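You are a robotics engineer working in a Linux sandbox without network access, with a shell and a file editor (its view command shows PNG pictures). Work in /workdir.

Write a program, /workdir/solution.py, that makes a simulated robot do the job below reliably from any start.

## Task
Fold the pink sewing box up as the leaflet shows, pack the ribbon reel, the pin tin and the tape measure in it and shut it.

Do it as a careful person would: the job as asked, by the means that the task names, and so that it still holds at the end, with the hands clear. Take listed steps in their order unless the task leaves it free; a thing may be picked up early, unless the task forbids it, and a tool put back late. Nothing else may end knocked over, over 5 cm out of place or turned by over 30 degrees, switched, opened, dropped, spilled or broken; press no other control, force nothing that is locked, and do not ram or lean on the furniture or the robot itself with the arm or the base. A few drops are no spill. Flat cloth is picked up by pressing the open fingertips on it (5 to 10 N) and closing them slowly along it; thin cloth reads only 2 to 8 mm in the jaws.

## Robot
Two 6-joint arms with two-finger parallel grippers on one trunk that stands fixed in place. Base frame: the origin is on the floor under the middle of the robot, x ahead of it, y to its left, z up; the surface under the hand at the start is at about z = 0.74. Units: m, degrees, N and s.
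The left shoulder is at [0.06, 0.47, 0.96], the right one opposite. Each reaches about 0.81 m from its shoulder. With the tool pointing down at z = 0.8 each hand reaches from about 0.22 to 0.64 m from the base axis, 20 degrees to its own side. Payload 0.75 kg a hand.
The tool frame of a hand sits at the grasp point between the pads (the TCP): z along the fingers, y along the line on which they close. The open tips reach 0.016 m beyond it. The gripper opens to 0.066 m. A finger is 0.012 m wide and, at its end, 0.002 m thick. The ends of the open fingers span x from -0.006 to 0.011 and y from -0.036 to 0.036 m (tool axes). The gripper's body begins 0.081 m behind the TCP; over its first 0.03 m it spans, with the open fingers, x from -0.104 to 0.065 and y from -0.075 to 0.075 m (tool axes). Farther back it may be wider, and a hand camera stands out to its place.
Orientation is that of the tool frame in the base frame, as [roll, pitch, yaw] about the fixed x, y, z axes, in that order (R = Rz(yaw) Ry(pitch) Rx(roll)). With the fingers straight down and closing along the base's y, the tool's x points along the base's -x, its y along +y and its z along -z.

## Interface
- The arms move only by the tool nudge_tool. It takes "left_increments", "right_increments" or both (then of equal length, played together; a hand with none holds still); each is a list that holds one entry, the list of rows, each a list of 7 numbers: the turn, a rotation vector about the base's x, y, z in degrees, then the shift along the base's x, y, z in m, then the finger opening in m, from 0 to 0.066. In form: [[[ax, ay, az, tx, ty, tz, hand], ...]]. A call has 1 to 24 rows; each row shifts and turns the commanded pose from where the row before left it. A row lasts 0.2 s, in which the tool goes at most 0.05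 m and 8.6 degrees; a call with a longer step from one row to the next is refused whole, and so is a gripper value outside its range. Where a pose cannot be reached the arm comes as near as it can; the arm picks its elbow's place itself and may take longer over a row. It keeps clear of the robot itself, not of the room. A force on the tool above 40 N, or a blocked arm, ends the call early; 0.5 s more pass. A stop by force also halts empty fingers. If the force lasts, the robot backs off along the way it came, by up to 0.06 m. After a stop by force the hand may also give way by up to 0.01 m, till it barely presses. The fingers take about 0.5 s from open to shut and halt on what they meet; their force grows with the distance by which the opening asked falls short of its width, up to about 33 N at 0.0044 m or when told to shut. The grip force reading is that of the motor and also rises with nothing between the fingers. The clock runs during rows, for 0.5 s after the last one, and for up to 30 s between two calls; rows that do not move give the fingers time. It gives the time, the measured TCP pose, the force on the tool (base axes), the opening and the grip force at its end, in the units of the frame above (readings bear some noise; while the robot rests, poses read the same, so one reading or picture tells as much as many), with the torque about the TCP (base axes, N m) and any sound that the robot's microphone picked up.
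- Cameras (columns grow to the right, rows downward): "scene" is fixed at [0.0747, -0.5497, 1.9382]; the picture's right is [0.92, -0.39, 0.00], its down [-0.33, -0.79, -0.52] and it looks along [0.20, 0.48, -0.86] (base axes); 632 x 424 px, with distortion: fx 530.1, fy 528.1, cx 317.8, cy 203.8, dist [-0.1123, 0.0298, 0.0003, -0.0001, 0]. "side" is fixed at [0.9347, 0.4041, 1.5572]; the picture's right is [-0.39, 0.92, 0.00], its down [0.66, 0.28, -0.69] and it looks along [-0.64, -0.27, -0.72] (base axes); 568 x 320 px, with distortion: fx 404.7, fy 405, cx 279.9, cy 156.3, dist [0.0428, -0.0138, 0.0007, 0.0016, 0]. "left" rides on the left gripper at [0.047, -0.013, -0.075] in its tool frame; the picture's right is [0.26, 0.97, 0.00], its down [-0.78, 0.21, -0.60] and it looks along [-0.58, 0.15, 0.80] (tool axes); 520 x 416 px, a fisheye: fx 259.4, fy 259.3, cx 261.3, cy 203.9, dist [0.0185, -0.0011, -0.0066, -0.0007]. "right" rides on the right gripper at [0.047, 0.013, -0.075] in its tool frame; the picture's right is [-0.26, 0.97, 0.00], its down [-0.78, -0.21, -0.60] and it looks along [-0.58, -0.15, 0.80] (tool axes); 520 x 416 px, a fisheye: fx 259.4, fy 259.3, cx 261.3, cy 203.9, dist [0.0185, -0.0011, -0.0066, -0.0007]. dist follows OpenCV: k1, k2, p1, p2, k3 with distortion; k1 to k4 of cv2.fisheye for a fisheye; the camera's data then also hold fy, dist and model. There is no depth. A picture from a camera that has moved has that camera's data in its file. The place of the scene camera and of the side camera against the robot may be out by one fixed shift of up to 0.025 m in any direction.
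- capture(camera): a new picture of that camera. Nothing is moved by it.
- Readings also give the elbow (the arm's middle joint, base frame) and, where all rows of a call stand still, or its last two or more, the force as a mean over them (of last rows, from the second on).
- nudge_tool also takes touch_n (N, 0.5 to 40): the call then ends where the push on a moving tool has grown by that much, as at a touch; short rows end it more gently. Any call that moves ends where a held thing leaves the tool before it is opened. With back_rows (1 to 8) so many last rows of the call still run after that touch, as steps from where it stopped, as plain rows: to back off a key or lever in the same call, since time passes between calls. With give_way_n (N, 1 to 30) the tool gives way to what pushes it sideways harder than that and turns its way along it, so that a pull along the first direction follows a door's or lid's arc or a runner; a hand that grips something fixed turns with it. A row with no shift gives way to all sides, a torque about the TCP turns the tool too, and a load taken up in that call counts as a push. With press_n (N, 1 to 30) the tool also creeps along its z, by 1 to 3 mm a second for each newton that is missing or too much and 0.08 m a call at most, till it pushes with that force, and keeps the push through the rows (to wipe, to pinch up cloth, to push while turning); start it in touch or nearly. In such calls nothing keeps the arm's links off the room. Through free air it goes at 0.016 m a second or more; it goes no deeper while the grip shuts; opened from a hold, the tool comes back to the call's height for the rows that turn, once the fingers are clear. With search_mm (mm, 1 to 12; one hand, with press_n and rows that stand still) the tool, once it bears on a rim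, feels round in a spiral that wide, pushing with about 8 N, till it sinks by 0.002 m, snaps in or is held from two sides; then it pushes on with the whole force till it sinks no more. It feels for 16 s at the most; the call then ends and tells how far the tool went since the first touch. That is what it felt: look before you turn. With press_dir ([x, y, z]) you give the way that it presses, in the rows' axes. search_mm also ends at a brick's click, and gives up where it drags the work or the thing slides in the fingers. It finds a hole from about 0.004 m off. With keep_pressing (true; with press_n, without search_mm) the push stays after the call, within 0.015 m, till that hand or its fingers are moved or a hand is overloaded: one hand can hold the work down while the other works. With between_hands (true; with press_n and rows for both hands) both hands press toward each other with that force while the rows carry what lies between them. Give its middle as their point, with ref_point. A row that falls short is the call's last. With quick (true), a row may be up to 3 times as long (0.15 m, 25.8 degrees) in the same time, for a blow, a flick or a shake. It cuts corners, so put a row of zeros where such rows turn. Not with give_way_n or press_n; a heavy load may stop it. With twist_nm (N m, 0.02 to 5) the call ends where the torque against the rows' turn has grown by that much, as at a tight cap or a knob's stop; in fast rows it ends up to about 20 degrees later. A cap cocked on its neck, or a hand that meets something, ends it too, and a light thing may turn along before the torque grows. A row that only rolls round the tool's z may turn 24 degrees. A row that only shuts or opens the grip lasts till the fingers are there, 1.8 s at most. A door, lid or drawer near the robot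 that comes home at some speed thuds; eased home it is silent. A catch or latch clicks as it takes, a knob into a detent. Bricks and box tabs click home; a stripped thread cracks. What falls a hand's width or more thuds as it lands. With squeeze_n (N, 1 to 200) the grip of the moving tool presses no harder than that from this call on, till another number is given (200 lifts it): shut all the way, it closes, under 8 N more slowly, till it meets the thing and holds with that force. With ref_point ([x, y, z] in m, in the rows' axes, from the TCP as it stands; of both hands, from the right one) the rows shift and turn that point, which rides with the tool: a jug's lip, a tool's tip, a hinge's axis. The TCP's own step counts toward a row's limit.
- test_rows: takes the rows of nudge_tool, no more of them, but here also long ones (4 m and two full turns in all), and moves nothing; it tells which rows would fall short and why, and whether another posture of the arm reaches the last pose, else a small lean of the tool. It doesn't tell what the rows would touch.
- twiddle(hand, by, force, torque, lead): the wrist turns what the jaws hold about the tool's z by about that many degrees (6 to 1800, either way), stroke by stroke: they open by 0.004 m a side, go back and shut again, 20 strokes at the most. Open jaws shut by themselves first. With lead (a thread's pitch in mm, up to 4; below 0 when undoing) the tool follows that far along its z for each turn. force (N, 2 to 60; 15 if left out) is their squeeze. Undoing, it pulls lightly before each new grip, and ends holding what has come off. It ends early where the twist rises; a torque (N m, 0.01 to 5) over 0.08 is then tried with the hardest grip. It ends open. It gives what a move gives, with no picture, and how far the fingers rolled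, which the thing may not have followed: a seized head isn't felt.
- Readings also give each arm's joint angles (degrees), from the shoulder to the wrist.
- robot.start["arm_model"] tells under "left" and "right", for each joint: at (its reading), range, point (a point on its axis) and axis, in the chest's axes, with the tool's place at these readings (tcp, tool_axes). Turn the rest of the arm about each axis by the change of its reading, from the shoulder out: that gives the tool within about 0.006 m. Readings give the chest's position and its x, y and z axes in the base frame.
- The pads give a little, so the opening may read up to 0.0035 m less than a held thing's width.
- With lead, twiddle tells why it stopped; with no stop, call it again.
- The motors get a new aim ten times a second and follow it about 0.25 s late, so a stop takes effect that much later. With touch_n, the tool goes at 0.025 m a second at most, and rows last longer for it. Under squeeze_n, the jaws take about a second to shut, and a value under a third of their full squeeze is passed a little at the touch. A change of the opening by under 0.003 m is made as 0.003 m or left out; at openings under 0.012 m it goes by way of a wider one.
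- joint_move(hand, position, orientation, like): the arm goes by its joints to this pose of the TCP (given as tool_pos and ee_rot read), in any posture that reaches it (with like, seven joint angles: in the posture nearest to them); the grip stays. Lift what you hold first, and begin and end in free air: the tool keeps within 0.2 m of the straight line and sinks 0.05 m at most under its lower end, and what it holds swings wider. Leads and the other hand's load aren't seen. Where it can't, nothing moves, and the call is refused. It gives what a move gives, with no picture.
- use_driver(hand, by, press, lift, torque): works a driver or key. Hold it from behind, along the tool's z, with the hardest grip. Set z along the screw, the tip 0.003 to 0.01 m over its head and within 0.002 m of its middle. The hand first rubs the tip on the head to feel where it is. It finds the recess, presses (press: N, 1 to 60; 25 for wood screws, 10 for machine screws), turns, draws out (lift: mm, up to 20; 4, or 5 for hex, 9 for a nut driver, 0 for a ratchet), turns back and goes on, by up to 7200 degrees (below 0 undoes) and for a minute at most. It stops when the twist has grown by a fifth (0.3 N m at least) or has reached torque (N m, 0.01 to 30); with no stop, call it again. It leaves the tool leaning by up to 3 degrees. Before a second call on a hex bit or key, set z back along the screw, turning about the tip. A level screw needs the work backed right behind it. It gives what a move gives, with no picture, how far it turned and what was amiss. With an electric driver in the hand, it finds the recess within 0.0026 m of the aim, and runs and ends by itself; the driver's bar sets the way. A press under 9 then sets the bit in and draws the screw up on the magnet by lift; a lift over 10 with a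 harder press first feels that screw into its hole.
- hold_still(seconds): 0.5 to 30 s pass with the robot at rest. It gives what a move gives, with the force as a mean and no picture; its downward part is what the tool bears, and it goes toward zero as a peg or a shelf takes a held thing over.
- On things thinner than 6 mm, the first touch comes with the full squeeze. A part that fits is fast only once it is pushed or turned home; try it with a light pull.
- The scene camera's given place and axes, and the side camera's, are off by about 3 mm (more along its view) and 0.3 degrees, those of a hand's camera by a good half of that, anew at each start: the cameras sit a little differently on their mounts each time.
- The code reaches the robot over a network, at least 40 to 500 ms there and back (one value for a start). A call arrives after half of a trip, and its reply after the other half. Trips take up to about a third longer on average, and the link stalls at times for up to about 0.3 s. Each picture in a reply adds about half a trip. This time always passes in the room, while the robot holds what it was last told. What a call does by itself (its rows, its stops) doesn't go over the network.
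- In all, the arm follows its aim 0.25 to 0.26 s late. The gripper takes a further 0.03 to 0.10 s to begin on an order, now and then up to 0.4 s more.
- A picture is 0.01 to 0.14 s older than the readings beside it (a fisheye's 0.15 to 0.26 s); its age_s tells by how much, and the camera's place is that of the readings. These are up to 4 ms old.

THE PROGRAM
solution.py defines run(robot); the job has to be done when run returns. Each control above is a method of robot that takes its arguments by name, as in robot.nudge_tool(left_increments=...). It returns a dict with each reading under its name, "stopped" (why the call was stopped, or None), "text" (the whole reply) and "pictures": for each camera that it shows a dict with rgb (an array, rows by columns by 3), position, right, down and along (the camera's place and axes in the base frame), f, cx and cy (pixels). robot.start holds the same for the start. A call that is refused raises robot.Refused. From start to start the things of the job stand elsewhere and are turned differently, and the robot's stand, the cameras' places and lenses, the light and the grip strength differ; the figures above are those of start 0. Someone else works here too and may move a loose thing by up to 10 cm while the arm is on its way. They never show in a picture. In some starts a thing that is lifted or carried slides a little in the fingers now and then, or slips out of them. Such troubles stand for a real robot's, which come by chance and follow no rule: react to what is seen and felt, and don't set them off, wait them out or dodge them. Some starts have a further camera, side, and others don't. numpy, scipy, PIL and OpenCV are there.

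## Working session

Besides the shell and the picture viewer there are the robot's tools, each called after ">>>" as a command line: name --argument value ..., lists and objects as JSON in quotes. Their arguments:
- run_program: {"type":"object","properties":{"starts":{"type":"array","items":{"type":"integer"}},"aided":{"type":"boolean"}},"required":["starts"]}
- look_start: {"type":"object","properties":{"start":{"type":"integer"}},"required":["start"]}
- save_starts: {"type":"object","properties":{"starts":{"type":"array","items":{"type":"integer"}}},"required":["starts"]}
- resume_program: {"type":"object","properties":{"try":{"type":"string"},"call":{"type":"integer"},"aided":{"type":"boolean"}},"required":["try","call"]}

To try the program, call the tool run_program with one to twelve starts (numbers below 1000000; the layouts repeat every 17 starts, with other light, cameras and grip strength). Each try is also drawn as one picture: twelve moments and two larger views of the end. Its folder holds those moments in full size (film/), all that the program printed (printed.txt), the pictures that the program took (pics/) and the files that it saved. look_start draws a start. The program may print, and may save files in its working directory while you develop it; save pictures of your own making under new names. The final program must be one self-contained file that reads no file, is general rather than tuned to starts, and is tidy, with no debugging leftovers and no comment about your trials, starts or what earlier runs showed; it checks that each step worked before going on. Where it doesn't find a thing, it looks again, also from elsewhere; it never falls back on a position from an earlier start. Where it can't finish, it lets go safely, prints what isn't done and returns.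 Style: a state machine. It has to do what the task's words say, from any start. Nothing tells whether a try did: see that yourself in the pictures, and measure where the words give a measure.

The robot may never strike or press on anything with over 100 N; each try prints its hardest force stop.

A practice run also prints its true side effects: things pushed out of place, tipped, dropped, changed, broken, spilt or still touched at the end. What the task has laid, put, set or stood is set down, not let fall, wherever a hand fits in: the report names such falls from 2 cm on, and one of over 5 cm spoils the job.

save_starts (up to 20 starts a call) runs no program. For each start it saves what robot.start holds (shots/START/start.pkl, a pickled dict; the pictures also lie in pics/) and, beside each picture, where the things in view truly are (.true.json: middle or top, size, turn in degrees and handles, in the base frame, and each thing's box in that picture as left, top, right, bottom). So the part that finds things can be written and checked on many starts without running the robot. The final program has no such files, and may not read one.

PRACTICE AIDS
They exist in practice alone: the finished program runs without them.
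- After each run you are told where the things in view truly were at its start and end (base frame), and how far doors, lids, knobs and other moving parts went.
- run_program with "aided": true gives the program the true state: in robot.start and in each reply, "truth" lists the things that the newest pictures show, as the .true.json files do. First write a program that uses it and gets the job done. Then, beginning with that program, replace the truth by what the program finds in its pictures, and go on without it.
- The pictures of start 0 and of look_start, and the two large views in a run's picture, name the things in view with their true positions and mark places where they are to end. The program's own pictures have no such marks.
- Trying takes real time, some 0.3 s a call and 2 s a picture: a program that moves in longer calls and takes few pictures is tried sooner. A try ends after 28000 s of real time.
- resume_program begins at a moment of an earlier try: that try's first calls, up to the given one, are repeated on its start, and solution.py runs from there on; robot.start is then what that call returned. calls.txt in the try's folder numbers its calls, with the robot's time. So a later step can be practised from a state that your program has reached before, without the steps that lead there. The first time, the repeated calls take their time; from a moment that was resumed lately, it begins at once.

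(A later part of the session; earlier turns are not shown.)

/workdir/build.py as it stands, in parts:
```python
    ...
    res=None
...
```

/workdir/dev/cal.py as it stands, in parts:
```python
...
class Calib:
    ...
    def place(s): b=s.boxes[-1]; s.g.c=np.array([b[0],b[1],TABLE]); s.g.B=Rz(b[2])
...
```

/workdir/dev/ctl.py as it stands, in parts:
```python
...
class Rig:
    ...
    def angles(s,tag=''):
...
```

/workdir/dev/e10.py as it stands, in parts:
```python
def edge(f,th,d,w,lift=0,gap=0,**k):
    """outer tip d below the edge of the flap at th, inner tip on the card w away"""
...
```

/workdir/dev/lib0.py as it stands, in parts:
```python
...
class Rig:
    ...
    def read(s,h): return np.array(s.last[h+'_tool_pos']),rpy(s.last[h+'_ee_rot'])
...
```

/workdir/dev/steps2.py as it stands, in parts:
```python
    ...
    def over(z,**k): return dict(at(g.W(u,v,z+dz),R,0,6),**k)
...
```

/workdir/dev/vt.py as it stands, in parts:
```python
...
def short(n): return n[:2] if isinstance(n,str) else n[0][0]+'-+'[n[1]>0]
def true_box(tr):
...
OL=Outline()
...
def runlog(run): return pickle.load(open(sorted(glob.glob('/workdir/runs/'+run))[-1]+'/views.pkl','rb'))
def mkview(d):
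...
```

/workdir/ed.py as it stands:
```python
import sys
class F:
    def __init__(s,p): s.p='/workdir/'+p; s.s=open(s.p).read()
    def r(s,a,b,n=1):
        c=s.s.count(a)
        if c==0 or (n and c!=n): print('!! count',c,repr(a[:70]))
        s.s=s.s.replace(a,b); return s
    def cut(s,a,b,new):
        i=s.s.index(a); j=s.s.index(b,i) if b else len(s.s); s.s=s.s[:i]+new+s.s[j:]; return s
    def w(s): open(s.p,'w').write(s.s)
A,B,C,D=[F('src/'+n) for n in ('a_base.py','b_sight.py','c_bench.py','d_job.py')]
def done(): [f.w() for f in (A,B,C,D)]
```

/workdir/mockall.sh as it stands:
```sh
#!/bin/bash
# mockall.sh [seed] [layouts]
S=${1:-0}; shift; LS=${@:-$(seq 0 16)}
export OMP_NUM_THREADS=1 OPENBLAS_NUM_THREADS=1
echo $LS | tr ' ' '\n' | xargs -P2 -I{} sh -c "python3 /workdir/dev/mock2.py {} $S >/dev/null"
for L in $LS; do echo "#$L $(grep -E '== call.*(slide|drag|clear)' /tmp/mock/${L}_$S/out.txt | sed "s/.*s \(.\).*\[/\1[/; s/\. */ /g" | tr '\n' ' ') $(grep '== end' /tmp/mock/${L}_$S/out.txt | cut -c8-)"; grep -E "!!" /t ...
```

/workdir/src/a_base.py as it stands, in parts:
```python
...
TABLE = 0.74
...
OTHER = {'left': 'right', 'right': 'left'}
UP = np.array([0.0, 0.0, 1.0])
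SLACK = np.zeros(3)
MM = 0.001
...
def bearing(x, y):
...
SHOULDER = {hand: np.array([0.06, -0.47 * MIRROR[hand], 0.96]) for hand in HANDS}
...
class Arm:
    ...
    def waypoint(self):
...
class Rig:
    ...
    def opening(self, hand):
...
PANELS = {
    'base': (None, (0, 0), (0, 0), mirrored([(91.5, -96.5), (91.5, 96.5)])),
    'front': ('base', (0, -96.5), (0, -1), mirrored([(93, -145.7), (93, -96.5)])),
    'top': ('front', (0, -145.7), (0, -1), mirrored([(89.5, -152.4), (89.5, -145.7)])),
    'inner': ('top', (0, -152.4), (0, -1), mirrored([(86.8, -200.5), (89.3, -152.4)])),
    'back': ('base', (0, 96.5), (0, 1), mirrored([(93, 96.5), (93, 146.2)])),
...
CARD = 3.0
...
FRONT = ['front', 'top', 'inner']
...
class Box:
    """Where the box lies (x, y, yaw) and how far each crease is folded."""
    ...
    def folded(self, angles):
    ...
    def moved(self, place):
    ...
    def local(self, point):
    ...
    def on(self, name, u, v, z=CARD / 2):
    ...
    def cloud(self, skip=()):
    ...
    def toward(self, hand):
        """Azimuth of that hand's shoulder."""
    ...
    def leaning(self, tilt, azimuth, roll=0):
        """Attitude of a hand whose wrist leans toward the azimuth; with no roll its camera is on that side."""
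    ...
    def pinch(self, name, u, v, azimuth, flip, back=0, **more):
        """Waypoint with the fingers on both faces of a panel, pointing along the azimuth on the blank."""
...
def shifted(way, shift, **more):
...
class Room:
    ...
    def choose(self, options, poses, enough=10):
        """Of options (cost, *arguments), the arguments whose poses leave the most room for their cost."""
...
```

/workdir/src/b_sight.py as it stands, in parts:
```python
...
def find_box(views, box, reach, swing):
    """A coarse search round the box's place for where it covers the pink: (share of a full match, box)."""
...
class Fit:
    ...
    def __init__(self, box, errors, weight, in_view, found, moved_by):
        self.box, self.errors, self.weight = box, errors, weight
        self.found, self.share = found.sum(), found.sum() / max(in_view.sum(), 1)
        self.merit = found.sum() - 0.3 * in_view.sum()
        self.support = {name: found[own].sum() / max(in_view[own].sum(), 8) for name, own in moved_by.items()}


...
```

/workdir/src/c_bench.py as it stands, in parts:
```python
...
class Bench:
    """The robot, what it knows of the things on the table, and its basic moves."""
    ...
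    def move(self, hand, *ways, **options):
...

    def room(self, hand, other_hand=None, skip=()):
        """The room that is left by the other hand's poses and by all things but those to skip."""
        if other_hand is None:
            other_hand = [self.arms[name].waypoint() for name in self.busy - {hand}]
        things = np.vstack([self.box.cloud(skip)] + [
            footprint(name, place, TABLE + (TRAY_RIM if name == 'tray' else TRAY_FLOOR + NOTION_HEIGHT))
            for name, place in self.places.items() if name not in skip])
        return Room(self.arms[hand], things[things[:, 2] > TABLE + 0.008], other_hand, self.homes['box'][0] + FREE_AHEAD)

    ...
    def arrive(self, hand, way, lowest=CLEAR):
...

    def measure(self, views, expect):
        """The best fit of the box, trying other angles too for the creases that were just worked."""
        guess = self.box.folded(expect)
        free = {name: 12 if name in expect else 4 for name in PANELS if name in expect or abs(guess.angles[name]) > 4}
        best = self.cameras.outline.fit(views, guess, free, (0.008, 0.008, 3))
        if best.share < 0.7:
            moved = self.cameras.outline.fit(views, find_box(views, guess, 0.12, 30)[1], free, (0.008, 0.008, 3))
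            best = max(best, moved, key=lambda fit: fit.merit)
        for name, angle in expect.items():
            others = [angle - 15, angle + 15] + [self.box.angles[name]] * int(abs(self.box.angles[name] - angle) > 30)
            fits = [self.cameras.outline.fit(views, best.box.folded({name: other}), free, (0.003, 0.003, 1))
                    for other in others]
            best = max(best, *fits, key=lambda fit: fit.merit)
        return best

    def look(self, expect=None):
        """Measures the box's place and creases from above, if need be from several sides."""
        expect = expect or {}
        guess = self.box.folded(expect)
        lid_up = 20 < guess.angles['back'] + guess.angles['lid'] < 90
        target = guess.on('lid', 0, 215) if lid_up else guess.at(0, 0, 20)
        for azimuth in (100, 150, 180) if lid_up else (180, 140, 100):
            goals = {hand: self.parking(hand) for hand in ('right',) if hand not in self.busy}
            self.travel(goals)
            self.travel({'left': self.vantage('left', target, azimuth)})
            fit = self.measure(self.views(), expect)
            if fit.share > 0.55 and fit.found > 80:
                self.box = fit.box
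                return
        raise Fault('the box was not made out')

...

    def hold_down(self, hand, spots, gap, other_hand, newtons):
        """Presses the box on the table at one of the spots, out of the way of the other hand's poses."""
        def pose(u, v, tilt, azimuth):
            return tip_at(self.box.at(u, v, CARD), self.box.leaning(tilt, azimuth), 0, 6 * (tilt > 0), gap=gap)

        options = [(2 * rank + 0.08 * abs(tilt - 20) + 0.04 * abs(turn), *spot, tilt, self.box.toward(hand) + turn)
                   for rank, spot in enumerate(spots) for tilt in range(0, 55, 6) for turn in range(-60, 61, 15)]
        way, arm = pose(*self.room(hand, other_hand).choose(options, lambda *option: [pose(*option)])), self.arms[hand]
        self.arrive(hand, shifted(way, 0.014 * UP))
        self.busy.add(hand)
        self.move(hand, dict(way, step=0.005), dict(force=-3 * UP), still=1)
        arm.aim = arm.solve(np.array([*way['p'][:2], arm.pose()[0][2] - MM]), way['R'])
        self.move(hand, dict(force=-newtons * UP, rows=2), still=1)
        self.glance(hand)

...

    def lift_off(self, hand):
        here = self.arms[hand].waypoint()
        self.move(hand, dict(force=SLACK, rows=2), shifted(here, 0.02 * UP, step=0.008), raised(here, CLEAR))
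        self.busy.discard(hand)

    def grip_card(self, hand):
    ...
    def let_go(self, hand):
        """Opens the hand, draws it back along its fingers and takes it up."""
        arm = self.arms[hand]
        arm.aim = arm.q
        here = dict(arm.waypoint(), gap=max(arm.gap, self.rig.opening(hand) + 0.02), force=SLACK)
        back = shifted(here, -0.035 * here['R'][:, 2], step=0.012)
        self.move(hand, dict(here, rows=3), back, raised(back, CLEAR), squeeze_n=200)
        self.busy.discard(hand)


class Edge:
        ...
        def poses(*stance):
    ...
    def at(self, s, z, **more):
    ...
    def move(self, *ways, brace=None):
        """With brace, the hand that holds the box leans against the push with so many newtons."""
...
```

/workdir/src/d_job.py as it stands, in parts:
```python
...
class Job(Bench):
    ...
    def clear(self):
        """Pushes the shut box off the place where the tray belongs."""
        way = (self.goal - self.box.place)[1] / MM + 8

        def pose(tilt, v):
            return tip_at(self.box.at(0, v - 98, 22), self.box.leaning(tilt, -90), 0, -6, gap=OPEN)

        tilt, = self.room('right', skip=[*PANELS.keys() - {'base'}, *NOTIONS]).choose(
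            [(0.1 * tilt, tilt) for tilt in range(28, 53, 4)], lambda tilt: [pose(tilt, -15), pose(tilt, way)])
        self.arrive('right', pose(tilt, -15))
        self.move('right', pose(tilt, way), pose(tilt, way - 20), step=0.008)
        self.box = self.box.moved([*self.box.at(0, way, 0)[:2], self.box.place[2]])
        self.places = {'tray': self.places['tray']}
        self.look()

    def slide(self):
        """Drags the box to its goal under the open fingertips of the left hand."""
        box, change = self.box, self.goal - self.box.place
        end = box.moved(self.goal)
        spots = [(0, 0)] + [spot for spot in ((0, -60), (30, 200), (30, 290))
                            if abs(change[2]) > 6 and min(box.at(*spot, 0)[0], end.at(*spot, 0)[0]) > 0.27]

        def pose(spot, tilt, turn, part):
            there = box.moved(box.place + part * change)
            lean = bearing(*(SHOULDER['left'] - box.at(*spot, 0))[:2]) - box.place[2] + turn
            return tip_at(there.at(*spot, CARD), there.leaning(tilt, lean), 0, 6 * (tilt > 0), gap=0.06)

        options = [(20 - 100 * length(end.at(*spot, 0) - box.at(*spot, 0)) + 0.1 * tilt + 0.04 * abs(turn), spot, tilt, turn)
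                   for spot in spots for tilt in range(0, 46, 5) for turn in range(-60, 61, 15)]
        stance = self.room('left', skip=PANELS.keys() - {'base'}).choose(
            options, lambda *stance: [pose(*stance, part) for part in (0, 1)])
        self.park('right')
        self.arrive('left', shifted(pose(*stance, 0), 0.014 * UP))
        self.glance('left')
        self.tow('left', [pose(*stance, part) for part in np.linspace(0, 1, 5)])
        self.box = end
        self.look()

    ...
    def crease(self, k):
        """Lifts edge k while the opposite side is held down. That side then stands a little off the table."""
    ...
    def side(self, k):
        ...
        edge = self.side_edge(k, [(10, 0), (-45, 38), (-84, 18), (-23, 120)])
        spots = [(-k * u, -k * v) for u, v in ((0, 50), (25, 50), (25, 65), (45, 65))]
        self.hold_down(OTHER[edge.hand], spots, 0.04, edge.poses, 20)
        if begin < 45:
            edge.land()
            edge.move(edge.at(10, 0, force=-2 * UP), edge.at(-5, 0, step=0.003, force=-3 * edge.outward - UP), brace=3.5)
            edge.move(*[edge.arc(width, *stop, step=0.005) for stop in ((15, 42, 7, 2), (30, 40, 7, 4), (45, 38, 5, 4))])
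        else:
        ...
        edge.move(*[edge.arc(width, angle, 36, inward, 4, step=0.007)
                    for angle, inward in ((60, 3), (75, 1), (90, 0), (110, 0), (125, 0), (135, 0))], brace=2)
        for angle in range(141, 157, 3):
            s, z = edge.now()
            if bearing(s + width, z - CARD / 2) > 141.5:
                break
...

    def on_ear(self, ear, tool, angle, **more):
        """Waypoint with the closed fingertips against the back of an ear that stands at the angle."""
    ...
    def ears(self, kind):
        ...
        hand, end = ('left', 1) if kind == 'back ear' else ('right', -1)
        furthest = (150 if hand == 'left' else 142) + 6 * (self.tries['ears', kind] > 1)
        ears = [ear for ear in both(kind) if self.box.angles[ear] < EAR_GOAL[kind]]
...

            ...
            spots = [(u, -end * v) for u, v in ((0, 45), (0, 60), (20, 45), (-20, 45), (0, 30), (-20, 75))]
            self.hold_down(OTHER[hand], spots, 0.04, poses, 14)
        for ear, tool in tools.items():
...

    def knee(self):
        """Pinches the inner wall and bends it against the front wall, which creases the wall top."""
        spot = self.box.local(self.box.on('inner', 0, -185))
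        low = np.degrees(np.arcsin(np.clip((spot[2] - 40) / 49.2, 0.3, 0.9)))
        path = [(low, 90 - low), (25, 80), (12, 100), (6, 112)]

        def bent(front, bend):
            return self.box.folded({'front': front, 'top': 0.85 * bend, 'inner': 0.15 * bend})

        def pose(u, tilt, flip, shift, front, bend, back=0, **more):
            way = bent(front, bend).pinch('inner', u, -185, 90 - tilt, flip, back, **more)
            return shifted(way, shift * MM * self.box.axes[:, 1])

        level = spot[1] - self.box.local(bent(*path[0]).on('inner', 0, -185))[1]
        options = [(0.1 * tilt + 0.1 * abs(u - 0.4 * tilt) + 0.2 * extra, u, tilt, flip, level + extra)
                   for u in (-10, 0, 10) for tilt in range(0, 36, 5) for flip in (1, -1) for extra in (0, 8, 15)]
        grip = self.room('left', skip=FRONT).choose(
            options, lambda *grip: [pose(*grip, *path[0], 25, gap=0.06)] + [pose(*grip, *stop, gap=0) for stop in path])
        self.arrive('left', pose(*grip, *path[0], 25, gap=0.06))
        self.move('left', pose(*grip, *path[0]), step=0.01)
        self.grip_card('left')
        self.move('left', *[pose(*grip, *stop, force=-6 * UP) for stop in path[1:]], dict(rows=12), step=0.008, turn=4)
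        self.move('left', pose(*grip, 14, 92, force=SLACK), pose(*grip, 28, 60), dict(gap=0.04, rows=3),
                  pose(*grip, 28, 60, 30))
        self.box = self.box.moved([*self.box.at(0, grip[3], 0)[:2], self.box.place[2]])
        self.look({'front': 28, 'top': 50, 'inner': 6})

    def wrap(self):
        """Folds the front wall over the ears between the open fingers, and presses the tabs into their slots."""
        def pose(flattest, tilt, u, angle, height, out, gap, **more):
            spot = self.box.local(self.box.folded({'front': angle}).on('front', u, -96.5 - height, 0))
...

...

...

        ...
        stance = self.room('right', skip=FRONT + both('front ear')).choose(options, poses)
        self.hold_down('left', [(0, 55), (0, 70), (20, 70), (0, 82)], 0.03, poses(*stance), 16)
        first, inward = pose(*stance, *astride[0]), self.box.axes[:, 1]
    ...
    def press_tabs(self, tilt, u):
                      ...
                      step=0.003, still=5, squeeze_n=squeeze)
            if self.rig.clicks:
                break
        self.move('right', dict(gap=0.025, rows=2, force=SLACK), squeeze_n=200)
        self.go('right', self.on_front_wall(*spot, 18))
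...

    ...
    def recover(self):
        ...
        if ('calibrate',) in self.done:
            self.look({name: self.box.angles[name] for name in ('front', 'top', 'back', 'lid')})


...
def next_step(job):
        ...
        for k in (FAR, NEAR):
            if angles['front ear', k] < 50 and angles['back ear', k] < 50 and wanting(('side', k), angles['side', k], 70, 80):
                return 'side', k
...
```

```bash
cd /workdir && cp -r src /tmp/src_040 && cat > _e.py <<'EOF'
from ed import *
# --- fit: misses per crease
B.r("        self.support = {name: found[own].sum() / max(in_view[own].sum(), 8) for name, own in moved_by.items()}\n",
    "        self.doubtful = [name for name, own in moved_by.items() if found[own].sum() < 0.55 * in_view[own].sum() - 4]\n")
C.r('''    def room(self, hand, other_hand=None, skip=()):
        """The room that is left by the other hand's poses and by all things but those to skip."""''','''    def room(self, hand, other_hand=None, skip=(), folds=()):
        """The room left by the other hand's poses, by all things but those to skip, and by the folds to come."""''')
C.r("np.vstack([self.box.cloud(skip)] + [","np.vstack([self.box.folded(fold).cloud(skip) for fold in ({}, *folds)] + [")
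C.cut("    def measure(self","    def look(self",'''    def measure(self, views, expect):
        """The best fit of the box. Creases that were just worked, or that fit badly, are tried at other angles too."""
        def fit(box, doubt, loose=()):
            free = {name: 4 for name, angle in box.angles.items() if abs(angle) > 4}
            return self.cameras.outline.fit(views, box, {**free, **dict.fromkeys((*expect, *loose), 12)}, doubt)

        guess = self.box.folded(expect)
        best = fit(guess, (0.008, 0.008, 3))
        if best.share < 0.7:
            best = max(best, fit(find_box(views, guess, 0.12, 30)[1], (0.008, 0.008, 3)), key=lambda found: found.merit)
        for name in PANELS:
            others = [expect[name] - 15, expect[name] + 15] if name in expect else []
            others += range(-20, 111, 26) if name in best.doubtful else []
            for other in others:
                trial = fit(best.box.folded({name: other}), (0.003, 0.003, 1), [name])
                if trial.merit > best.merit + 4:
                    best = trial
        return best

''')
C.r('''    def hold_down(self, hand, spots, gap, other_hand, newtons):
        """Presses the box on the table at one of the spots, out of the way of the other hand's poses."""''','''    def hold_down(self, hand, spots, gap, other_hand, newtons, folds=()):
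        """Presses the box on the table at one of the spots, out of the way of the other hand and of the folds."""''')
C.r("""        options = [(2 * rank + 0.08 * abs(tilt - 20) + 0.04 * abs(turn), *spot, tilt, self.box.toward(hand) + turn)
                   for rank, spot in enumerate(spots) for tilt in range(0, 55, 6) for turn in range(-60, 61, 15)]
        way, arm = pose(*self.room(hand, other_hand).choose(options, lambda *option: [pose(*option)])), self.arms[hand]
""","""        options = [(rank + (tilt - 16) ** 2 / 120 + 0.04 * abs(turn), *spot, tilt, self.box.toward(hand) + turn)
                   for rank, spot in enumerate(spots) for tilt in range(0, 55, 6) for turn in range(-60, 61, 15)]
        arm, room = self.arms[hand], self.room(hand, other_hand, folds=folds)
        way = pose(*room.choose(options, lambda *option: [pose(*option)]))
""")
C.r('''    def lift_off(self, hand):
''','''    def ease(self, hand):
        """Takes the push off a hand where it is."""
        self.arms[hand].aim = self.arms[hand].q
        self.move(hand, dict(force=SLACK, rows=2), still=1)

    def lift_off(self, hand):
''')
C.r("""        arm = self.arms[hand]
        arm.aim = arm.q
        here = dict(arm.waypoint(), gap=max(arm.gap, self.rig.opening(hand) + 0.02), force=SLACK)
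""","""        self.ease(hand)
        here = dict(self.arms[hand].waypoint(), gap=max(self.arms[hand].gap, self.rig.opening(hand) + 0.02))
""")
# --- slide: the fingers turn farther than the box follows
D.r("""            there = box.moved(box.place + part * change)
            lean = bearing(*(SHOULDER['left'] - box.at(*spot, 0))[:2]) - box.place[2] + turn
""","""            there = box.moved(box.place + part * change)
            lean = bearing(*(SHOULDER['left'] - box.at(*spot, 0))[:2]) - box.place[2] + turn + part * lag
""")
D.r("""        end = box.moved(self.goal)
""","""        end, lag = box.moved(self.goal), np.clip(0.6 * change[2], -7, 7)  # the box turns less than the fingers
""")
# --- side
D.r("""        spots = [(-k * u, -k * v) for u, v in ((0, 50), (25, 50), (25, 65), (45, 65))]
        self.hold_down(OTHER[edge.hand], spots, 0.04, edge.poses, 20)
""","""        spots = [(-k * u, -k * v) for u, v in ((0, 50), (25, 50), (10, 70), (25, 70), (45, 70))]
        self.hold_down(OTHER[edge.hand], spots, 0.03, edge.poses, 20, [{('side', k): angle} for angle in (90, 120, 150)])
""")
D.r("((15, 42, 7, 2), (30, 40, 7, 4), (45, 38, 5, 4))","((15, 43, 6, 2), (30, 41, 5, 3), (45, 38, 3, 3))")
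D.r("((60, 3), (75, 1), (90, 0)","((60, 2), (75, 1), (90, 0)")
D.r("z - CARD / 2) > 141.5:","z - CARD / 2) > 140 + 0.12 * edge.stance[2]:")
D.r("for angle in range(141, 157, 3):","for angle in range(141, 160, 3):")
D.r("angles['side', k], 70, 80)","angles['side', k], 70, 78)")
D.r("(150 if hand == 'left' else 142) + 6 *","(153 if hand == 'left' else 142) + 4 *")
D.r("self.hold_down(OTHER[hand], spots, 0.04, poses, 14)","self.hold_down(OTHER[hand], spots, 0.04, poses, 18, [dict.fromkeys(ears, angle) for angle in (90, 120, 150)])")
# --- knee
D.cut("    def knee(self):","    def wrap(self):",'''    def knee(self):
        """Pinches the inner wall and bends it over. A push toward the box keeps the bend in the outer crease."""
        spot = self.box.local(self.box.on('inner', 0, -185))
        low = np.degrees(np.arcsin(np.clip((spot[2] - 40) / 49.2, 0.3, 0.9)))

        def bent(front, bend):
            return self.box.folded({'front': front, 'top': 0.85 * bend, 'inner': 0.15 * bend})

        def pose(u, tilt, flip, front, bend, push, back=0, **more):
            way = bent(front, bend).pinch('inner', u, -185, 90 - tilt, flip, back, **more)
            return shifted(way, push * MM * self.box.axes[:, 1])

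        # The front wall's angle, the bend, and the push in mm.
        astride = (low, 90 - low, spot[1] - self.box.local(bent(low, 90 - low).on('inner', 0, -185))[1] + 4)
        path = [(low, 90 - low, 3), (34, 78, 7), (20, 100, 11), (10, 116, 14)]
        options = [(0.1 * tilt + 0.1 * abs(u - 0.4 * tilt), u, tilt, flip)
                   for u in (-10, 0, 10) for tilt in range(0, 41, 5) for flip in (1, -1)]
        grip = self.room('left', skip=FRONT).choose(
            options, lambda *grip: [pose(*grip, *astride, 25, gap=0.06)] + [pose(*grip, *stop, gap=0) for stop in path])
        self.arrive('left', pose(*grip, *astride, 25, gap=0.06))
        self.move('left', pose(*grip, *astride), pose(*grip, *path[0]), step=0.01)
        self.grip_card('left')
        force = 3 * self.box.axes[:, 1] - 6 * UP
        self.move('left', *[pose(*grip, *stop, force=force) for stop in path], dict(rows=12), step=0.008, turn=4)
        self.move('left', pose(*grip, 16, 94, 12, force=SLACK), pose(*grip, 28, 62, 12), dict(gap=0.04, rows=3),
                  pose(*grip, 28, 62, 12, 30))
        self.box = self.box.moved([*self.box.at(0, 12, 0)[:2], self.box.place[2]]).folded({'inner': 6})
        self.look({'front': 28, 'top': 55})

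''')
D.r("self.hold_down('left', [(0, 55), (0, 70), (20, 70), (0, 82)], 0.03, poses(*stance), 16)","self.hold_down('left', [(0, 55), (0, 70), (20, 70), (0, 82)], 0.03, poses(*stance), 12)")
D.r("""            if self.rig.clicks:
                break
""","""            self.ease('right')
            if self.rig.clicks:
                break
""")
D.r("self.look({name: self.box.angles[name] for name in ('front', 'top', 'back', 'lid')})","self.look()")
done()
EOF
python3 _e.py; rm _e.py; python3 build.py faults=1; cat > /tmp/t3.py <<'EOF'
exec(open('/workdir/dev/vt.py').read()); exec(open('/workdir/src/c_bench.py').read())
class Bn: pass
def bs(b,ref): return ' '.join('%s:%.0f/%.0f'%(short(n),a,ref.angles[n]) for n,a in b.angles.items() if abs(a-ref.angles[n])>TH)
TH=5
for a in sys.argv[1:]:
    run,*ids=a.split(':'); L=runlog(run)
    for i in (map(int,ids[0].split(',')) if ids else range(len(L['looks']))):
        l=L['looks'][i]; b=Bn(); b.box=Box(*l['before']); b.cameras=Bn(); b.cameras.outline=OL
        vs=[mkview(L['views'][k]) for k in l['views']]; t=time.time(); f=Bench.measure(b,vs,l['expect'])
        print(run,i,l['state'],'%.2f'%f.share,'cpu %.1f'%(time.time()-t),bs(f.box,true_box(vs[-1].d['truth'])),'doubt',[short(n) for n in f.doubtful])
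EOF
cp /tmp/t3.py dev/remeasure.py; python3 dev/remeasure.py 040_start3:3,4 040_start5:7,16,19 040_start7:5,17 040_start9:18 040_start16:3,5,7,13
```

```text
040_start3 3 side 1 0.89 cpu 1.5 w-:-13/1 doubt []
040_start3 4 recover 0.82 cpu 3.3  doubt []
040_start5 7 side -1 0.91 cpu 1.6 f-:-3/-22 doubt ['f-']
040_start5 16 knee 0.87 cpu 1.4 to:51/15 in:7/42 doubt []
040_start5 19 recover 0.88 cpu 5.2 to:63/29 in:37/71 w-:8/1 doubt []
040_start7 5 side -1 0.97 cpu 0.5  doubt []
040_start7 17 recover 0.83 cpu 4.9 to:103/33 in:-1/72 f+:93/83 doubt ['w-']
040_start9 18 recover 0.88 cpu 3.3 fr:47/52 to:108/33 in:-4/73 doubt []
040_start16 3 crease 1 0.70 cpu 4.3  doubt ['ba', 'fl', 'w-']
040_start16 5 side -1 0.81 cpu 4.5 f-:-1/-6 doubt ['li', 'fl', 'w-']
040_start16 7 ears back ear 0.80 cpu 3.9 f-:0/-6 w-:-19/1 doubt ['li', 'fl', 'w-']
040_start16 13 knee 0.74 cpu 4.5 to:50/11 in:6/46 doubt ['li', 'fl', 'w-']
```

```bash
cd /workdir && time N=4 ./mockall.sh 1 | sed 's/^\(#[0-9]*\) .*call/\1 call/'
```

```text
#0 call 259 766s cpu 7 (340 191 9.0)
#1 call 239 715s cpu 5 (434 162 10.0)
#2 call 246 737s cpu 6 (386 127 -16.0)
#3 call 238 712s cpu 5 (462 97 13.0)
#4 call 253 759s cpu 6 (326 126 20.0)
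#5 call 242 727s cpu 6 (355 100 15.0)
#6 call 263 784s cpu 6 (477 201 -2.0)
oose plan_carry<pack right [-156 24 -16 38 250] 2 things 
#7 call 240 730s cpu 5 (439 140 25.0)
#8 call 240 720s cpu 6 (355 109 9.0)
#9 call 242 731s cpu 6 (355 49 -3.0)
#10 call 238 711s cpu 5 (453 109 -3.0)
#11 call 237 707s cpu 6 (459 173 -8.0)
oose plan_carry<pack right [-177 28 -10 46 235] 2 reach 
#12 call 245 734s cpu 5 (446 192 -2.0)
#13 call 249 750s cpu 7 (350 156 28.0)
#14 call 240 724s cpu 6 (478 197 -1.0)
#15 call 239 717s cpu 6 (404 82 -2.0)
#16 call 264 791s cpu 6 (500 267 -9.0)
oose plan_carry<pack right [-168 28 -10 38 250] 2 things 
 WARN clear {'notion right': -7}
 WARN travel<look<clear {'hands': 10}
real	0m53.732s
user	1m41.194s
sys	0m0.945s
```

```bash
cd /workdir && cat > _e.py <<'EOF'
from ed import *
C.r("                if trial.merit > best.merit + 4:\n","                if trial.merit > best.merit + 4 and trial.box.cloud()[:, 2].min() > TABLE - 0.004:\n")
D.r("""        tools, poses = {}, []
""","""        behind = {ear: self.box.angles[ear] - (20 if self.box.angles[ear] > 40 else 28) for ear in ears}
        tools, poses = {}, []
""")
D.r("""                return [self.on_ear(ear, self.box.leaning(*lean), angle)
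                        for angle in (self.box.angles[ear] - 15, 60, furthest)]
""","""                return [self.on_ear(ear, self.box.leaning(*lean), angle) for angle in (behind[ear], 60, furthest)]
""")
D.r("self.on_ear(ear, tool, begin - 15))","self.on_ear(ear, tool, behind[ear]))")
done()
EOF
python3 _e.py; rm _e.py; python3 build.py faults=1; N=4 ./mockall.sh 2 4 9 13 0 | sed 's/^\(#[0-9]*\) .*call/\1 call/'; grep -h "choose \(hold\|knee\)" /tmp/mock/{7,3}_1/out.txt | cut -c10-80
```

```text
#4 call 248 744s cpu 7 (326 126 20.0)
 WARN arrive<ears {'box right': 4}
#9 call 245 750s cpu 7 (355 49 -3.0)
#13 call 242 731s cpu 7 (350 156 28.0)
#0 call 261 784s cpu 8 (340 191 9.0)
oose wing left [36 1 0] 1 elbow 
 hold_down<crease:1241 left [110 -20 18 125] 46 hand cpu 0.0 
 hold_down<crease:1241 right [-110 20 24 -130] 14 stand cpu 0.0 
 hold_down<side:1256 right [-25 -50 36 -145] 11 straight cpu 0.1 
 hold_down<side:1256 left [25 50 18 124] 11 hand cpu 0.0 
 hold_down<ears:1305 right [0 -60 42 -91] 13 hand cpu 0.1 
 hold_down<ears:1305 left [0 60 12 177] 11 hand cpu 0.1 
 hold_down<front:1341 left [0 60 18 148] 12 things cpu 0.0 
 knee:1373 left [10 35 -1] 11 things cpu 0.1 
 hold_down<wrap:1405 left [0 70 18 129] 5 hand cpu 0.1 
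 hold_down<crease:1241 left [110 -20 18 127] 47 reach cpu 0.0 
 hold_down<crease:1241 right [-110 20 30 -131] 26 reach cpu 0.0 
 hold_down<side:1256 right [-25 -50 30 -146] 11 hand cpu 0.0 
 hold_down<side:1256 left [10 70 18 128] 13 hand cpu 0.0 
 hold_down<ears:1305 right [-20 -75 18 -151] 9 hand cpu 0.1 
 hold_down<ears:1305 left [0 60 12 176] 11 hand cpu 0.1 
 hold_down<front:1341 left [0 40 18 145] 7 hand cpu 0.1 
 knee:1373 left [10 35 -1] 10 things cpu 0.1 
 hold_down<wrap:1405 left [0 82 6 129] 7 things cpu 0.1 
```

>>> run_program --starts '[3,7,9,13,14]' --aided true

```text
start 3: the program ran to its end; ended at 855 s after 478 calls; force stops 0; side effects: none; picture: runs/041_start3/film.png
truly, at the start (base frame, m): pink sewing box middle [0.462, 0.097, 0.741], turned 13.0 degrees; ribbon reel middle [0.493, -0.229, 0.753], turned -60.0 degrees; pink sewing box inside top [0.461, 0.099, 0.743], turned 13.0 degrees; pin tin middle [0.428, -0.283, 0.753], turned -46.0 degrees; tape measure middle [0.365, -0.339, 0.753], turned -40.0 degrees; notions tray middle [0.428, -0.283, 0.744], turned -50.0 degrees; pink sewing box left side middle [0.348, 0.071, 0.741], turned to 0.0 degrees (shut 90.0, open 0.0); pink sewing box left front ear middle [0.375, -0.048, 0.741], turned to -0.0 degrees (shut 90.0, open 0.0); pink sewing box inner wall middle [0.501, -0.075, 0.741], turned to 0.0 degrees (shut 90.0, open 0.0); pink sewing box left back ear middle [0.322, 0.189, 0.741], turned to 0.0 degrees (shut 90.0, open 0.0); pink sewing box wall top middle [0.495, -0.048, 0.741], turned to -0.0 degrees (shut 90.0, open 0.0); pink sewing box front wall middle [0.488, -0.021, 0.741], turned to -0.0 degrees (shut 90.0, open 0.0); pink sewing box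 back wall middle [0.435, 0.215, 0.741], turned to -0.0 degrees (shut 90.0, open 0.0); pink sewing box left lid wing middle [0.305, 0.308, 0.741], turned to 0.0 degrees (shut 90.0, open 0.0); pink sewing box right front ear middle [0.602, 0.003, 0.741], turned to -0.0 degrees (shut 90.0, open 0.0); pink sewing box right side middle [0.575, 0.123, 0.741], turned to 0.0 degrees (shut 90.0, open 0.0)
truly, at the end (base frame, m): pink sewing box middle [0.41, -0.022, 0.741], turned 12.0 degrees; ribbon reel middle [0.493, -0.229, 0.753], turned -60.0 degrees; pink sewing box inside top [0.409, -0.02, 0.743], turned 12.0 degrees; pin tin middle [0.428, -0.283, 0.753], turned -46.0 degrees; tape measure middle [0.365, -0.339, 0.753], turned -40.0 degrees; pink sewing box wall top middle [0.437, -0.146, 0.784], turned to 34.3 degrees (shut 90.0, open 0.0); notions tray middle [0.428, -0.283, 0.744], turned -50.0 degrees; pink sewing box lid flap middle [0.353, 0.236, 0.912], turned to 68.8 degrees (shut 90.0, open 0.0); pink sewing box inner wall middle [0.432, -0.124, 0.795], turned to 73.7 degrees (shut 90.0, open 0.0); pink sewing box front wall middle [0.433, -0.131, 0.761], turned to 51.9 degrees (shut 90.0, open 0.0); pink sewing box right front ear middle [0.492, -0.102, 0.768], turned to 84.9 degrees (shut 90.0, open 0.0); pink sewing box left front ear middle [0.368, -0.129, 0.768], turned to 84.6 degrees (shut 90.0, open 0.0); pink sewing box right lid wing middle [0.454, 0.186, 0.848], turned to 86.1 degrees (shut 90.0, open 0.0); pink sewing box lid middle [0.366, 0.178, 0.832], turned to 7.2 degrees (shut 90.0, open 0.0); pink sewing box right side middle [0.5, -0.002, 0.766], turned to 86.9 degrees (shut 90.0, open 0.0); pink sewing box left lid wing middle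 [0.282, 0.148, 0.848], turned to 86.6 degrees (shut 90.0, open 0.0)
truly, parts that move: pink sewing box left side turns from 90 (shut) to 0 (open) degrees: 0 at the start, 0 to 144.9 on the way, 86.5 at the end; pink sewing box left front ear turns from 90 (shut) to 0 (open) degrees: -0 at the start, -24.3 to 140.6 on the way, 84.6 at the end; pink sewing box inner wall turns from 90 (shut) to 0 (open) degrees: 0 at the start, 0 to 128.8 on the way, 73.7 at the end; pink sewing box left back ear turns from 90 (shut) to 0 (open) degrees: 0 at the start, -24.3 to 155.2 on the way, 88.7 at the end; pink sewing box wall top turns from 90 (shut) to 0 (open) degrees: -0 at the start, -0 to 60.6 on the way, 34.3 at the end; pink sewing box front wall turns from 90 (shut) to 0 (open) degrees: -0 at the start, -0 to 90.6 on the way, 51.9 at the end; pink sewing box back wall turns from 90 (shut) to 0 (open) degrees: -0 at the start, -3.4 to 90.5 on the way, 35.3 at the end; pink sewing box left lid wing turns from 90 (shut) to 0 (open) degrees: 0 at the start, 0 to 148.1 on the way, 86.6 at the end
pack: the ribbon reel is not where it was
pack: the ribbon reel is not where it was

start 7: the program ran to its end; ended at 923 s after 532 calls; force stops 1, the hardest at 40 N; side effects: none; picture: runs/041_start7/film.png
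truly, at the start (base frame, m): pink sewing box middle [0.439, 0.14, 0.741], turned 25.0 degrees; ribbon reel middle [0.44, -0.366, 0.753], turned 130.0 degrees; pink sewing box inside top [0.438, 0.142, 0.743], turned 25.0 degrees; pin tin middle [0.495, -0.3, 0.753], turned 144.0 degrees; tape measure middle [0.547, -0.234, 0.753], turned 150.0 degrees; pink sewing box left front ear middle [0.386, -0.02, 0.741], turned to -0.0 degrees (shut 90.0, open 0.0); pink sewing box left side middle [0.334, 0.091, 0.741], turned to 0.0 degrees (shut 90.0, open 0.0); pink sewing box front wall middle [0.491, 0.03, 0.741], turned to -0.0 degrees (shut 90.0, open 0.0); pink sewing box wall top middle [0.503, 0.005, 0.741], turned to -0.0 degrees (shut 90.0, open 0.0); notions tray middle [0.495, -0.3, 0.744], turned 140.0 degrees; pink sewing box inner wall middle [0.514, -0.02, 0.741], turned to 0.0 degrees (shut 90.0, open 0.0); pink sewing box left back ear middle [0.283, 0.2, 0.741], turned to 0.0 degrees (shut 90.0, open 0.0); pink sewing box back wall middle [0.388, 0.25, 0.741], turned to -0.0 degrees (shut 90.0, open 0.0); pink sewing box right front ear middle [0.596, 0.079, 0.741], turned to -0.0 degrees (shut 90.0, open 0.0); pink sewing box right side middle [0.544, 0.19, 0.741], turned to 0.0 degrees (shut 90.0, open 0.0); pink sewing box right back ear middle [0.493, 0.299, 0.741], turned to 0.0 degrees (shut 90.0, open 0.0)
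truly, at the end (base frame, m): pink sewing box middle [0.403, 0.051, 0.741], turned 13.0 degrees; ribbon reel middle [0.44, -0.366, 0.753], turned 130.0 degrees; pink sewing box inside top [0.402, 0.052, 0.743], turned 13.0 degrees; pin tin middle [0.495, -0.3, 0.753], turned 144.0 degrees; tape measure middle [0.547, -0.234, 0.753], turned 150.0 degrees; notions tray middle [0.495, -0.3, 0.744], turned 140.0 degrees; pink sewing box lid flap middle [0.342, 0.304, 0.915], turned to 68.9 degrees (shut 90.0, open 0.0); pink sewing box right lid wing middle [0.444, 0.257, 0.85], turned to 86.7 degrees (shut 90.0, open 0.0); pink sewing box lid middle [0.356, 0.248, 0.834], turned to 8.0 degrees (shut 90.0, open 0.0); pink sewing box left lid wing middle [0.273, 0.217, 0.85], turned to 87.0 degrees (shut 90.0, open 0.0); pink sewing box wall top middle [0.424, -0.04, 0.791], turned to 82.8 degrees (shut 90.0, open 0.0); pink sewing box front wall middle [0.425, -0.044, 0.766], turned to 89.5 degrees (shut 90.0, open 0.0); pink sewing box back wall middle [0.376, 0.164, 0.756], turned to 35.7 degrees (shut 90.0, open 0.0); pink sewing box right back ear middle [0.443, 0.157, 0.766], turned to 88.7 degrees (shut 90.0, open 0.0); pink sewing box inner wall middle [0.423, -0.037, 0.767], turned to 96.3 degrees (shut 90.0, open 0.0); pink sewing box left back ear middle [0.319, 0.125, 0.766], turned to 92.9 degrees (shut 90.0, open 0.0)
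truly, parts that move: pink sewing box left front ear turns from 90 (shut) to 0 (open) degrees: -0 at the start, -22.3 to 146.1 on the way, 89.6 at the end; pink sewing box left side turns from 90 (shut) to 0 (open) degrees: 0 at the start, 0 to 144.1 on the way, 89.8 at the end; pink sewing box front wall turns from 90 (shut) to 0 (open) degrees: -0 at the start, -0 to 90.5 on the way, 89.5 at the end; pink sewing box wall top turns from 90 (shut) to 0 (open) degrees: -0 at the start, -0 to 105.5 on the way, 82.8 at the end; pink sewing box inner wall turns from 90 (shut) to 0 (open) degrees: 0 at the start, 0 to 109.7 on the way, 96.3 at the end; pink sewing box left back ear turns from 90 (shut) to 0 (open) degrees: 0 at the start, -22.3 to 159 on the way, 92.9 at the end; pink sewing box back wall turns from 90 (shut) to 0 (open) degrees: -0 at the start, -2.3 to 90.5 on the way, 35.7 at the end; pink sewing box right front ear turns from 90 (shut) to 0 (open) degrees: -0 at the start, -19.7 to 137.2 on the way, 89.6 at the end
ears: stopped in row 13 (left hand): the force on the tool passed its limit at 40 N (the readings are from after the stop); the commanded pose is now the measured one
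pack: the ribbon reel is not where it was

start 9: the program ran to its end; ended at 740 s after 438 calls; force stops 0; side effects: none; picture: runs/041_start9/film.png
truly, at the start (base frame, m): pink sewing box middle [0.355, 0.049, 0.741], turned -3.0 degrees; ribbon reel middle [0.357, -0.297, 0.753], turned 52.0 degrees; pink sewing box inside top [0.355, 0.051, 0.743], turned -3.0 degrees; pin tin middle [0.432, -0.336, 0.753], turned 66.0 degrees; tape measure middle [0.508, -0.373, 0.753], turned 72.0 degrees; notions tray middle [0.432, -0.336, 0.744], turned 62.0 degrees; pink sewing box left side middle [0.239, 0.055, 0.741], turned to 0.0 degrees (shut 90.0, open 0.0); pink sewing box left front ear middle [0.232, -0.067, 0.741], turned to -0.0 degrees (shut 90.0, open 0.0); pink sewing box front wall middle [0.348, -0.072, 0.741], turned to -0.0 degrees (shut 90.0, open 0.0); pink sewing box wall top middle [0.347, -0.1, 0.741], turned to -0.0 degrees (shut 90.0, open 0.0); pink sewing box inner wall middle [0.346, -0.127, 0.741], turned to 0.0 degrees (shut 90.0, open 0.0); pink sewing box left back ear middle [0.245, 0.176, 0.741], turned to 0.0 degrees (shut 90.0, open 0.0); pink sewing box back wall middle [0.361, 0.17, 0.741], turned to -0.0 degrees (shut 90.0, open 0.0); pink sewing box right side middle [0.471, 0.043, 0.741], turned to 0.0 degrees (shut 90.0, open 0.0); pink sewing box right front ear middle [0.464, -0.079, 0.741], turned to -0.0 degrees (shut 90.0, open 0.0); pink sewing box right back ear middle [0.476, 0.164, 0.741], turned to 0.0 degrees (shut 90.0, open 0.0)
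truly, at the end (base frame, m): pink sewing box middle [0.396, -0.025, 0.741], turned 13.0 degrees; ribbon reel middle [0.357, -0.297, 0.753], turned 52.0 degrees; pink sewing box inside top [0.395, -0.023, 0.743], turned 13.0 degrees; pin tin middle [0.432, -0.336, 0.753], turned 66.0 degrees; tape measure middle [0.508, -0.373, 0.753], turned 72.0 degrees; notions tray middle [0.432, -0.336, 0.744], turned 62.0 degrees; pink sewing box lid flap middle [0.337, 0.233, 0.913], turned to 68.4 degrees (shut 90.0, open 0.0); pink sewing box wall top middle [0.424, -0.149, 0.783], turned to 34.4 degrees (shut 90.0, open 0.0); pink sewing box left front ear middle [0.354, -0.134, 0.769], turned to 82.7 degrees (shut 90.0, open 0.0); pink sewing box inner wall middle [0.419, -0.127, 0.796], turned to 72.5 degrees (shut 90.0, open 0.0); pink sewing box front wall middle [0.421, -0.134, 0.761], turned to 51.6 degrees (shut 90.0, open 0.0); pink sewing box right lid wing middle [0.438, 0.183, 0.848], turned to 86.3 degrees (shut 90.0, open 0.0); pink sewing box lid middle [0.35, 0.174, 0.832], turned to 7.0 degrees (shut 90.0, open 0.0); pink sewing box right front ear middle [0.48, -0.104, 0.768], turned to 84.1 degrees (shut 90.0, open 0.0); pink sewing box left lid wing middle [0.266, 0.144, 0.848], turned to 86.6 degrees (shut 90.0, open 0.0); pink sewing box left side middle [0.304, -0.046, 0.766], turned to 84.1 degrees (shut 90.0, open 0.0)
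truly, parts that move: pink sewing box left side turns from 90 (shut) to 0 (open) degrees: 0 at the start, 0 to 141.1 on the way, 84.1 at the end; pink sewing box left front ear turns from 90 (shut) to 0 (open) degrees: -0 at the start, -13.6 to 140.8 on the way, 82.7 at the end; pink sewing box front wall turns from 90 (shut) to 0 (open) degrees: -0 at the start, -0 to 91 on the way, 51.6 at the end; pink sewing box wall top turns from 90 (shut) to 0 (open) degrees: -0 at the start, -0 to 60.8 on the way, 34.4 at the end; pink sewing box inner wall turns from 90 (shut) to 0 (open) degrees: 0 at the start, 0 to 123.4 on the way, 72.5 at the end; pink sewing box left back ear turns from 90 (shut) to 0 (open) degrees: 0 at the start, -13.6 to 138.8 on the way, 82.1 at the end; pink sewing box back wall turns from 90 (shut) to 0 (open) degrees: -0 at the start, -2.3 to 90.5 on the way, 35.5 at the end; pink sewing box right side turns from 90 (shut) to 0 (open) degrees: 0 at the start, 0 to 144.3 on the way, 85.9 at the end
pack: the ribbon reel is not where it was
pack: the ribbon reel is not where it was

start 13: the program ran to its end; ended at 771 s after 413 calls; force stops 0; side effects: sewing box is still touched; sewing box front is still touched; sewing box inner is still touched; picture: runs/041_start13/film.png
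truly, at the start (base frame, m): pink sewing box middle [0.35, 0.156, 0.741], turned 28.0 degrees; ribbon reel middle [0.476, -0.2, 0.753], turned -51.0 degrees; pink sewing box inside top [0.349, 0.158, 0.743], turned 28.0 degrees; pin tin middle [0.42, -0.264, 0.753], turned -37.0 degrees; tape measure middle [0.367, -0.33, 0.753], turned -31.0 degrees; pink sewing box front wall middle [0.407, 0.049, 0.741], turned to -0.0 degrees (shut 90.0, open 0.0); pink sewing box left side middle [0.247, 0.102, 0.741], turned to 0.0 degrees (shut 90.0, open 0.0); pink sewing box wall top middle [0.42, 0.025, 0.741], turned to -0.0 degrees (shut 90.0, open 0.0); pink sewing box left front ear middle [0.305, -0.006, 0.741], turned to -0.0 degrees (shut 90.0, open 0.0); pink sewing box inner wall middle [0.433, 0.0, 0.741], turned to 0.0 degrees (shut 90.0, open 0.0); pink sewing box right side middle [0.452, 0.211, 0.741], turned to 0.0 degrees (shut 90.0, open 0.0); pink sewing box right front ear middle [0.51, 0.103, 0.741], turned to -0.0 degrees (shut 90.0, open 0.0); pink sewing box back wall middle [0.293, 0.263, 0.741], turned to -0.0 degrees (shut 90.0, open 0.0); pink sewing box left back ear middle [0.191, 0.208, 0.741], turned to 0.0 degrees (shut 90.0, open 0.0); notions tray middle [0.42, -0.264, 0.744], turned -41.0 degrees; pink sewing box right back ear middle [0.395, 0.317, 0.741], turned to 0.0 degrees (shut 90.0, open 0.0)
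truly, at the end (base frame, m): pink sewing box middle [0.378, 0.052, 0.742], turned 12.0 degrees; ribbon reel middle [0.476, -0.2, 0.753], turned -51.0 degrees; pink sewing box inside top [0.378, 0.054, 0.743], turned 12.0 degrees; pin tin middle [0.42, -0.264, 0.753], turned -37.0 degrees; tape measure middle [0.367, -0.33, 0.753], turned -31.0 degrees; pink sewing box front wall middle [0.398, -0.043, 0.767], turned to 87.3 degrees (shut 90.0, open 0.0); pink sewing box inner wall middle [0.395, -0.027, 0.78], turned to 129.8 degrees (shut 90.0, open 0.0); pink sewing box wall top middle [0.398, -0.044, 0.795], turned to 9.1 degrees (shut 90.0, open 0.0); pink sewing box left front ear middle [0.336, -0.052, 0.767], turned to 89.4 degrees (shut 90.0, open 0.0); pink sewing box back wall middle [0.354, 0.171, 0.741], turned to 0.2 degrees (shut 90.0, open 0.0); pink sewing box left back ear middle [0.297, 0.131, 0.766], turned to 90.6 degrees (shut 90.0, open 0.0); pink sewing box right back ear middle [0.422, 0.159, 0.766], turned to 86.1 degrees (shut 90.0, open 0.0); pink sewing box right front ear middle [0.458, -0.027, 0.767], turned to 89.4 degrees (shut 90.0, open 0.0); pink sewing box left side middle [0.288, 0.034, 0.767], turned to 89.6 degrees (shut 90.0, open 0.0); pink sewing box right side middle [0.468, 0.071, 0.767], turned to 89.6 degrees (shut 90.0, open 0.0); pink sewing box lid middle [0.331, 0.285, 0.741], turned to -0.0 degrees (shut 90.0, open 0.0)
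truly, parts that move: pink sewing box front wall turns from 90 (shut) to 0 (open) degrees: -0 at the start, -0 to 91.1 on the way, 87.3 at the end; pink sewing box left side turns from 90 (shut) to 0 (open) degrees: 0 at the start, 0 to 143.7 on the way, 89.6 at the end; pink sewing box wall top turns from 90 (shut) to 0 (open) degrees: -0 at the start, -0 to 18.5 on the way, 9.1 at the end; pink sewing box left front ear turns from 90 (shut) to 0 (open) degrees: -0 at the start, -21.2 to 144.7 on the way, 89.4 at the end; pink sewing box inner wall turns from 90 (shut) to 0 (open) degrees: 0 at the start, 0 to 139.7 on the way, 129.8 at the end; pink sewing box right side turns from 90 (shut) to 0 (open) degrees: 0 at the start, 0 to 144.9 on the way, 89.6 at the end; pink sewing box right front ear turns from 90 (shut) to 0 (open) degrees: -0 at the start, -24.3 to 138.6 on the way, 89.4 at the end; pink sewing box back wall turns from 90 (shut) to 0 (open) degrees: -0 at the start, -5.1 to 8.6 on the way, 0.2 at the end
wrap: the inner wall did not come home
wrap: the inner wall did not come home

start 14: the program ran to its end; ended at 753 s after 399 calls; force stops 0; side effects: sewing box is still touched; sewing box front is still touched; sewing box inner is still touched; picture: runs/041_start14/film.png
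truly, at the start (base frame, m): pink sewing box middle [0.478, 0.197, 0.741], turned -1.0 degrees; ribbon reel middle [0.31, -0.194, 0.753], turned 94.0 degrees; pink sewing box inside top [0.478, 0.198, 0.743], turned -1.0 degrees; pin tin middle [0.393, -0.173, 0.753], turned 108.0 degrees; tape measure middle [0.474, -0.15, 0.753], turned 114.0 degrees; notions tray middle [0.393, -0.173, 0.744], turned 104.0 degrees; pink sewing box left front ear middle [0.359, 0.077, 0.741], turned to -0.0 degrees (shut 90.0, open 0.0); pink sewing box left side middle [0.362, 0.199, 0.741], turned to 0.0 degrees (shut 90.0, open 0.0); pink sewing box wall top middle [0.474, 0.047, 0.741], turned to -0.0 degrees (shut 90.0, open 0.0); pink sewing box front wall middle [0.475, 0.075, 0.741], turned to -0.0 degrees (shut 90.0, open 0.0); pink sewing box inner wall middle [0.474, 0.02, 0.741], turned to 0.0 degrees (shut 90.0, open 0.0); pink sewing box left back ear middle [0.364, 0.32, 0.741], turned to 0.0 degrees (shut 90.0, open 0.0); pink sewing box right front ear middle [0.591, 0.072, 0.741], turned to -0.0 degrees (shut 90.0, open 0.0)
truly, at the end (base frame, m): pink sewing box middle [0.397, 0.062, 0.742], turned 13.0 degrees; ribbon reel middle [0.31, -0.194, 0.753], turned 94.0 degrees; pink sewing box inside top [0.396, 0.064, 0.744], turned 13.0 degrees; pin tin middle [0.393, -0.173, 0.753], turned 108.0 degrees; tape measure middle [0.474, -0.15, 0.753], turned 114.0 degrees; pink sewing box front wall middle [0.418, -0.031, 0.768], turned to 90.5 degrees (shut 90.0, open 0.0); pink sewing box inner wall middle [0.415, -0.019, 0.777], turned to 138.0 degrees (shut 90.0, open 0.0); pink sewing box wall top middle [0.418, -0.03, 0.796], turned to 15.8 degrees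 (shut 90.0, open 0.0); pink sewing box back wall middle [0.369, 0.181, 0.741], turned to 0.6 degrees (shut 90.0, open 0.0); pink sewing box right front ear middle [0.478, -0.014, 0.768], turned to 90.0 degrees (shut 90.0, open 0.0); pink sewing box left front ear middle [0.357, -0.042, 0.768], turned to 90.0 degrees (shut 90.0, open 0.0); pink sewing box left back ear middle [0.314, 0.137, 0.766], turned to 94.4 degrees (shut 90.0, open 0.0); pink sewing box right back ear middle [0.437, 0.169, 0.766], turned to 86.5 degrees (shut 90.0, open 0.0); pink sewing box right side middle [0.486, 0.083, 0.767], turned to 90.0 degrees (shut 90.0, open 0.0); pink sewing box left side middle [0.307, 0.042, 0.767], turned to 90.0 degrees (shut 90.0, open 0.0); notions tray middle [0.393, -0.173, 0.744], turned 104.0 degrees
truly, parts that move: pink sewing box left front ear turns from 90 (shut) to 0 (open) degrees: -0 at the start, -23.5 to 153 on the way, 90 at the end; pink sewing box left side turns from 90 (shut) to 0 (open) degrees: 0 at the start, 0 to 144.5 on the way, 90 at the end; pink sewing box wall top turns from 90 (shut) to 0 (open) degrees: -0 at the start, -0 to 22.5 on the way, 15.8 at the end; pink sewing box front wall turns from 90 (shut) to 0 (open) degrees: -0 at the start, -0.2 to 90.5 on the way, 90.5 at the end; pink sewing box inner wall turns from 90 (shut) to 0 (open) degrees: 0 at the start, 0 to 138.9 on the way, 138 at the end; pink sewing box left back ear turns from 90 (shut) to 0 (open) degrees: 0 at the start, -23.5 to 160.9 on the way, 94.4 at the end; pink sewing box right front ear turns from 90 (shut) to 0 (open) degrees: -0 at the start, -27.9 to 136.3 on the way, 90 at the end; pink sewing box left lid wing turns from 90 (shut) to 0 (open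) degrees: 0 at the start, 0 to 2.1 on the way, 1.3 at the end
wrap: the inner wall did not come home
wrap: the inner wall did not come home
```

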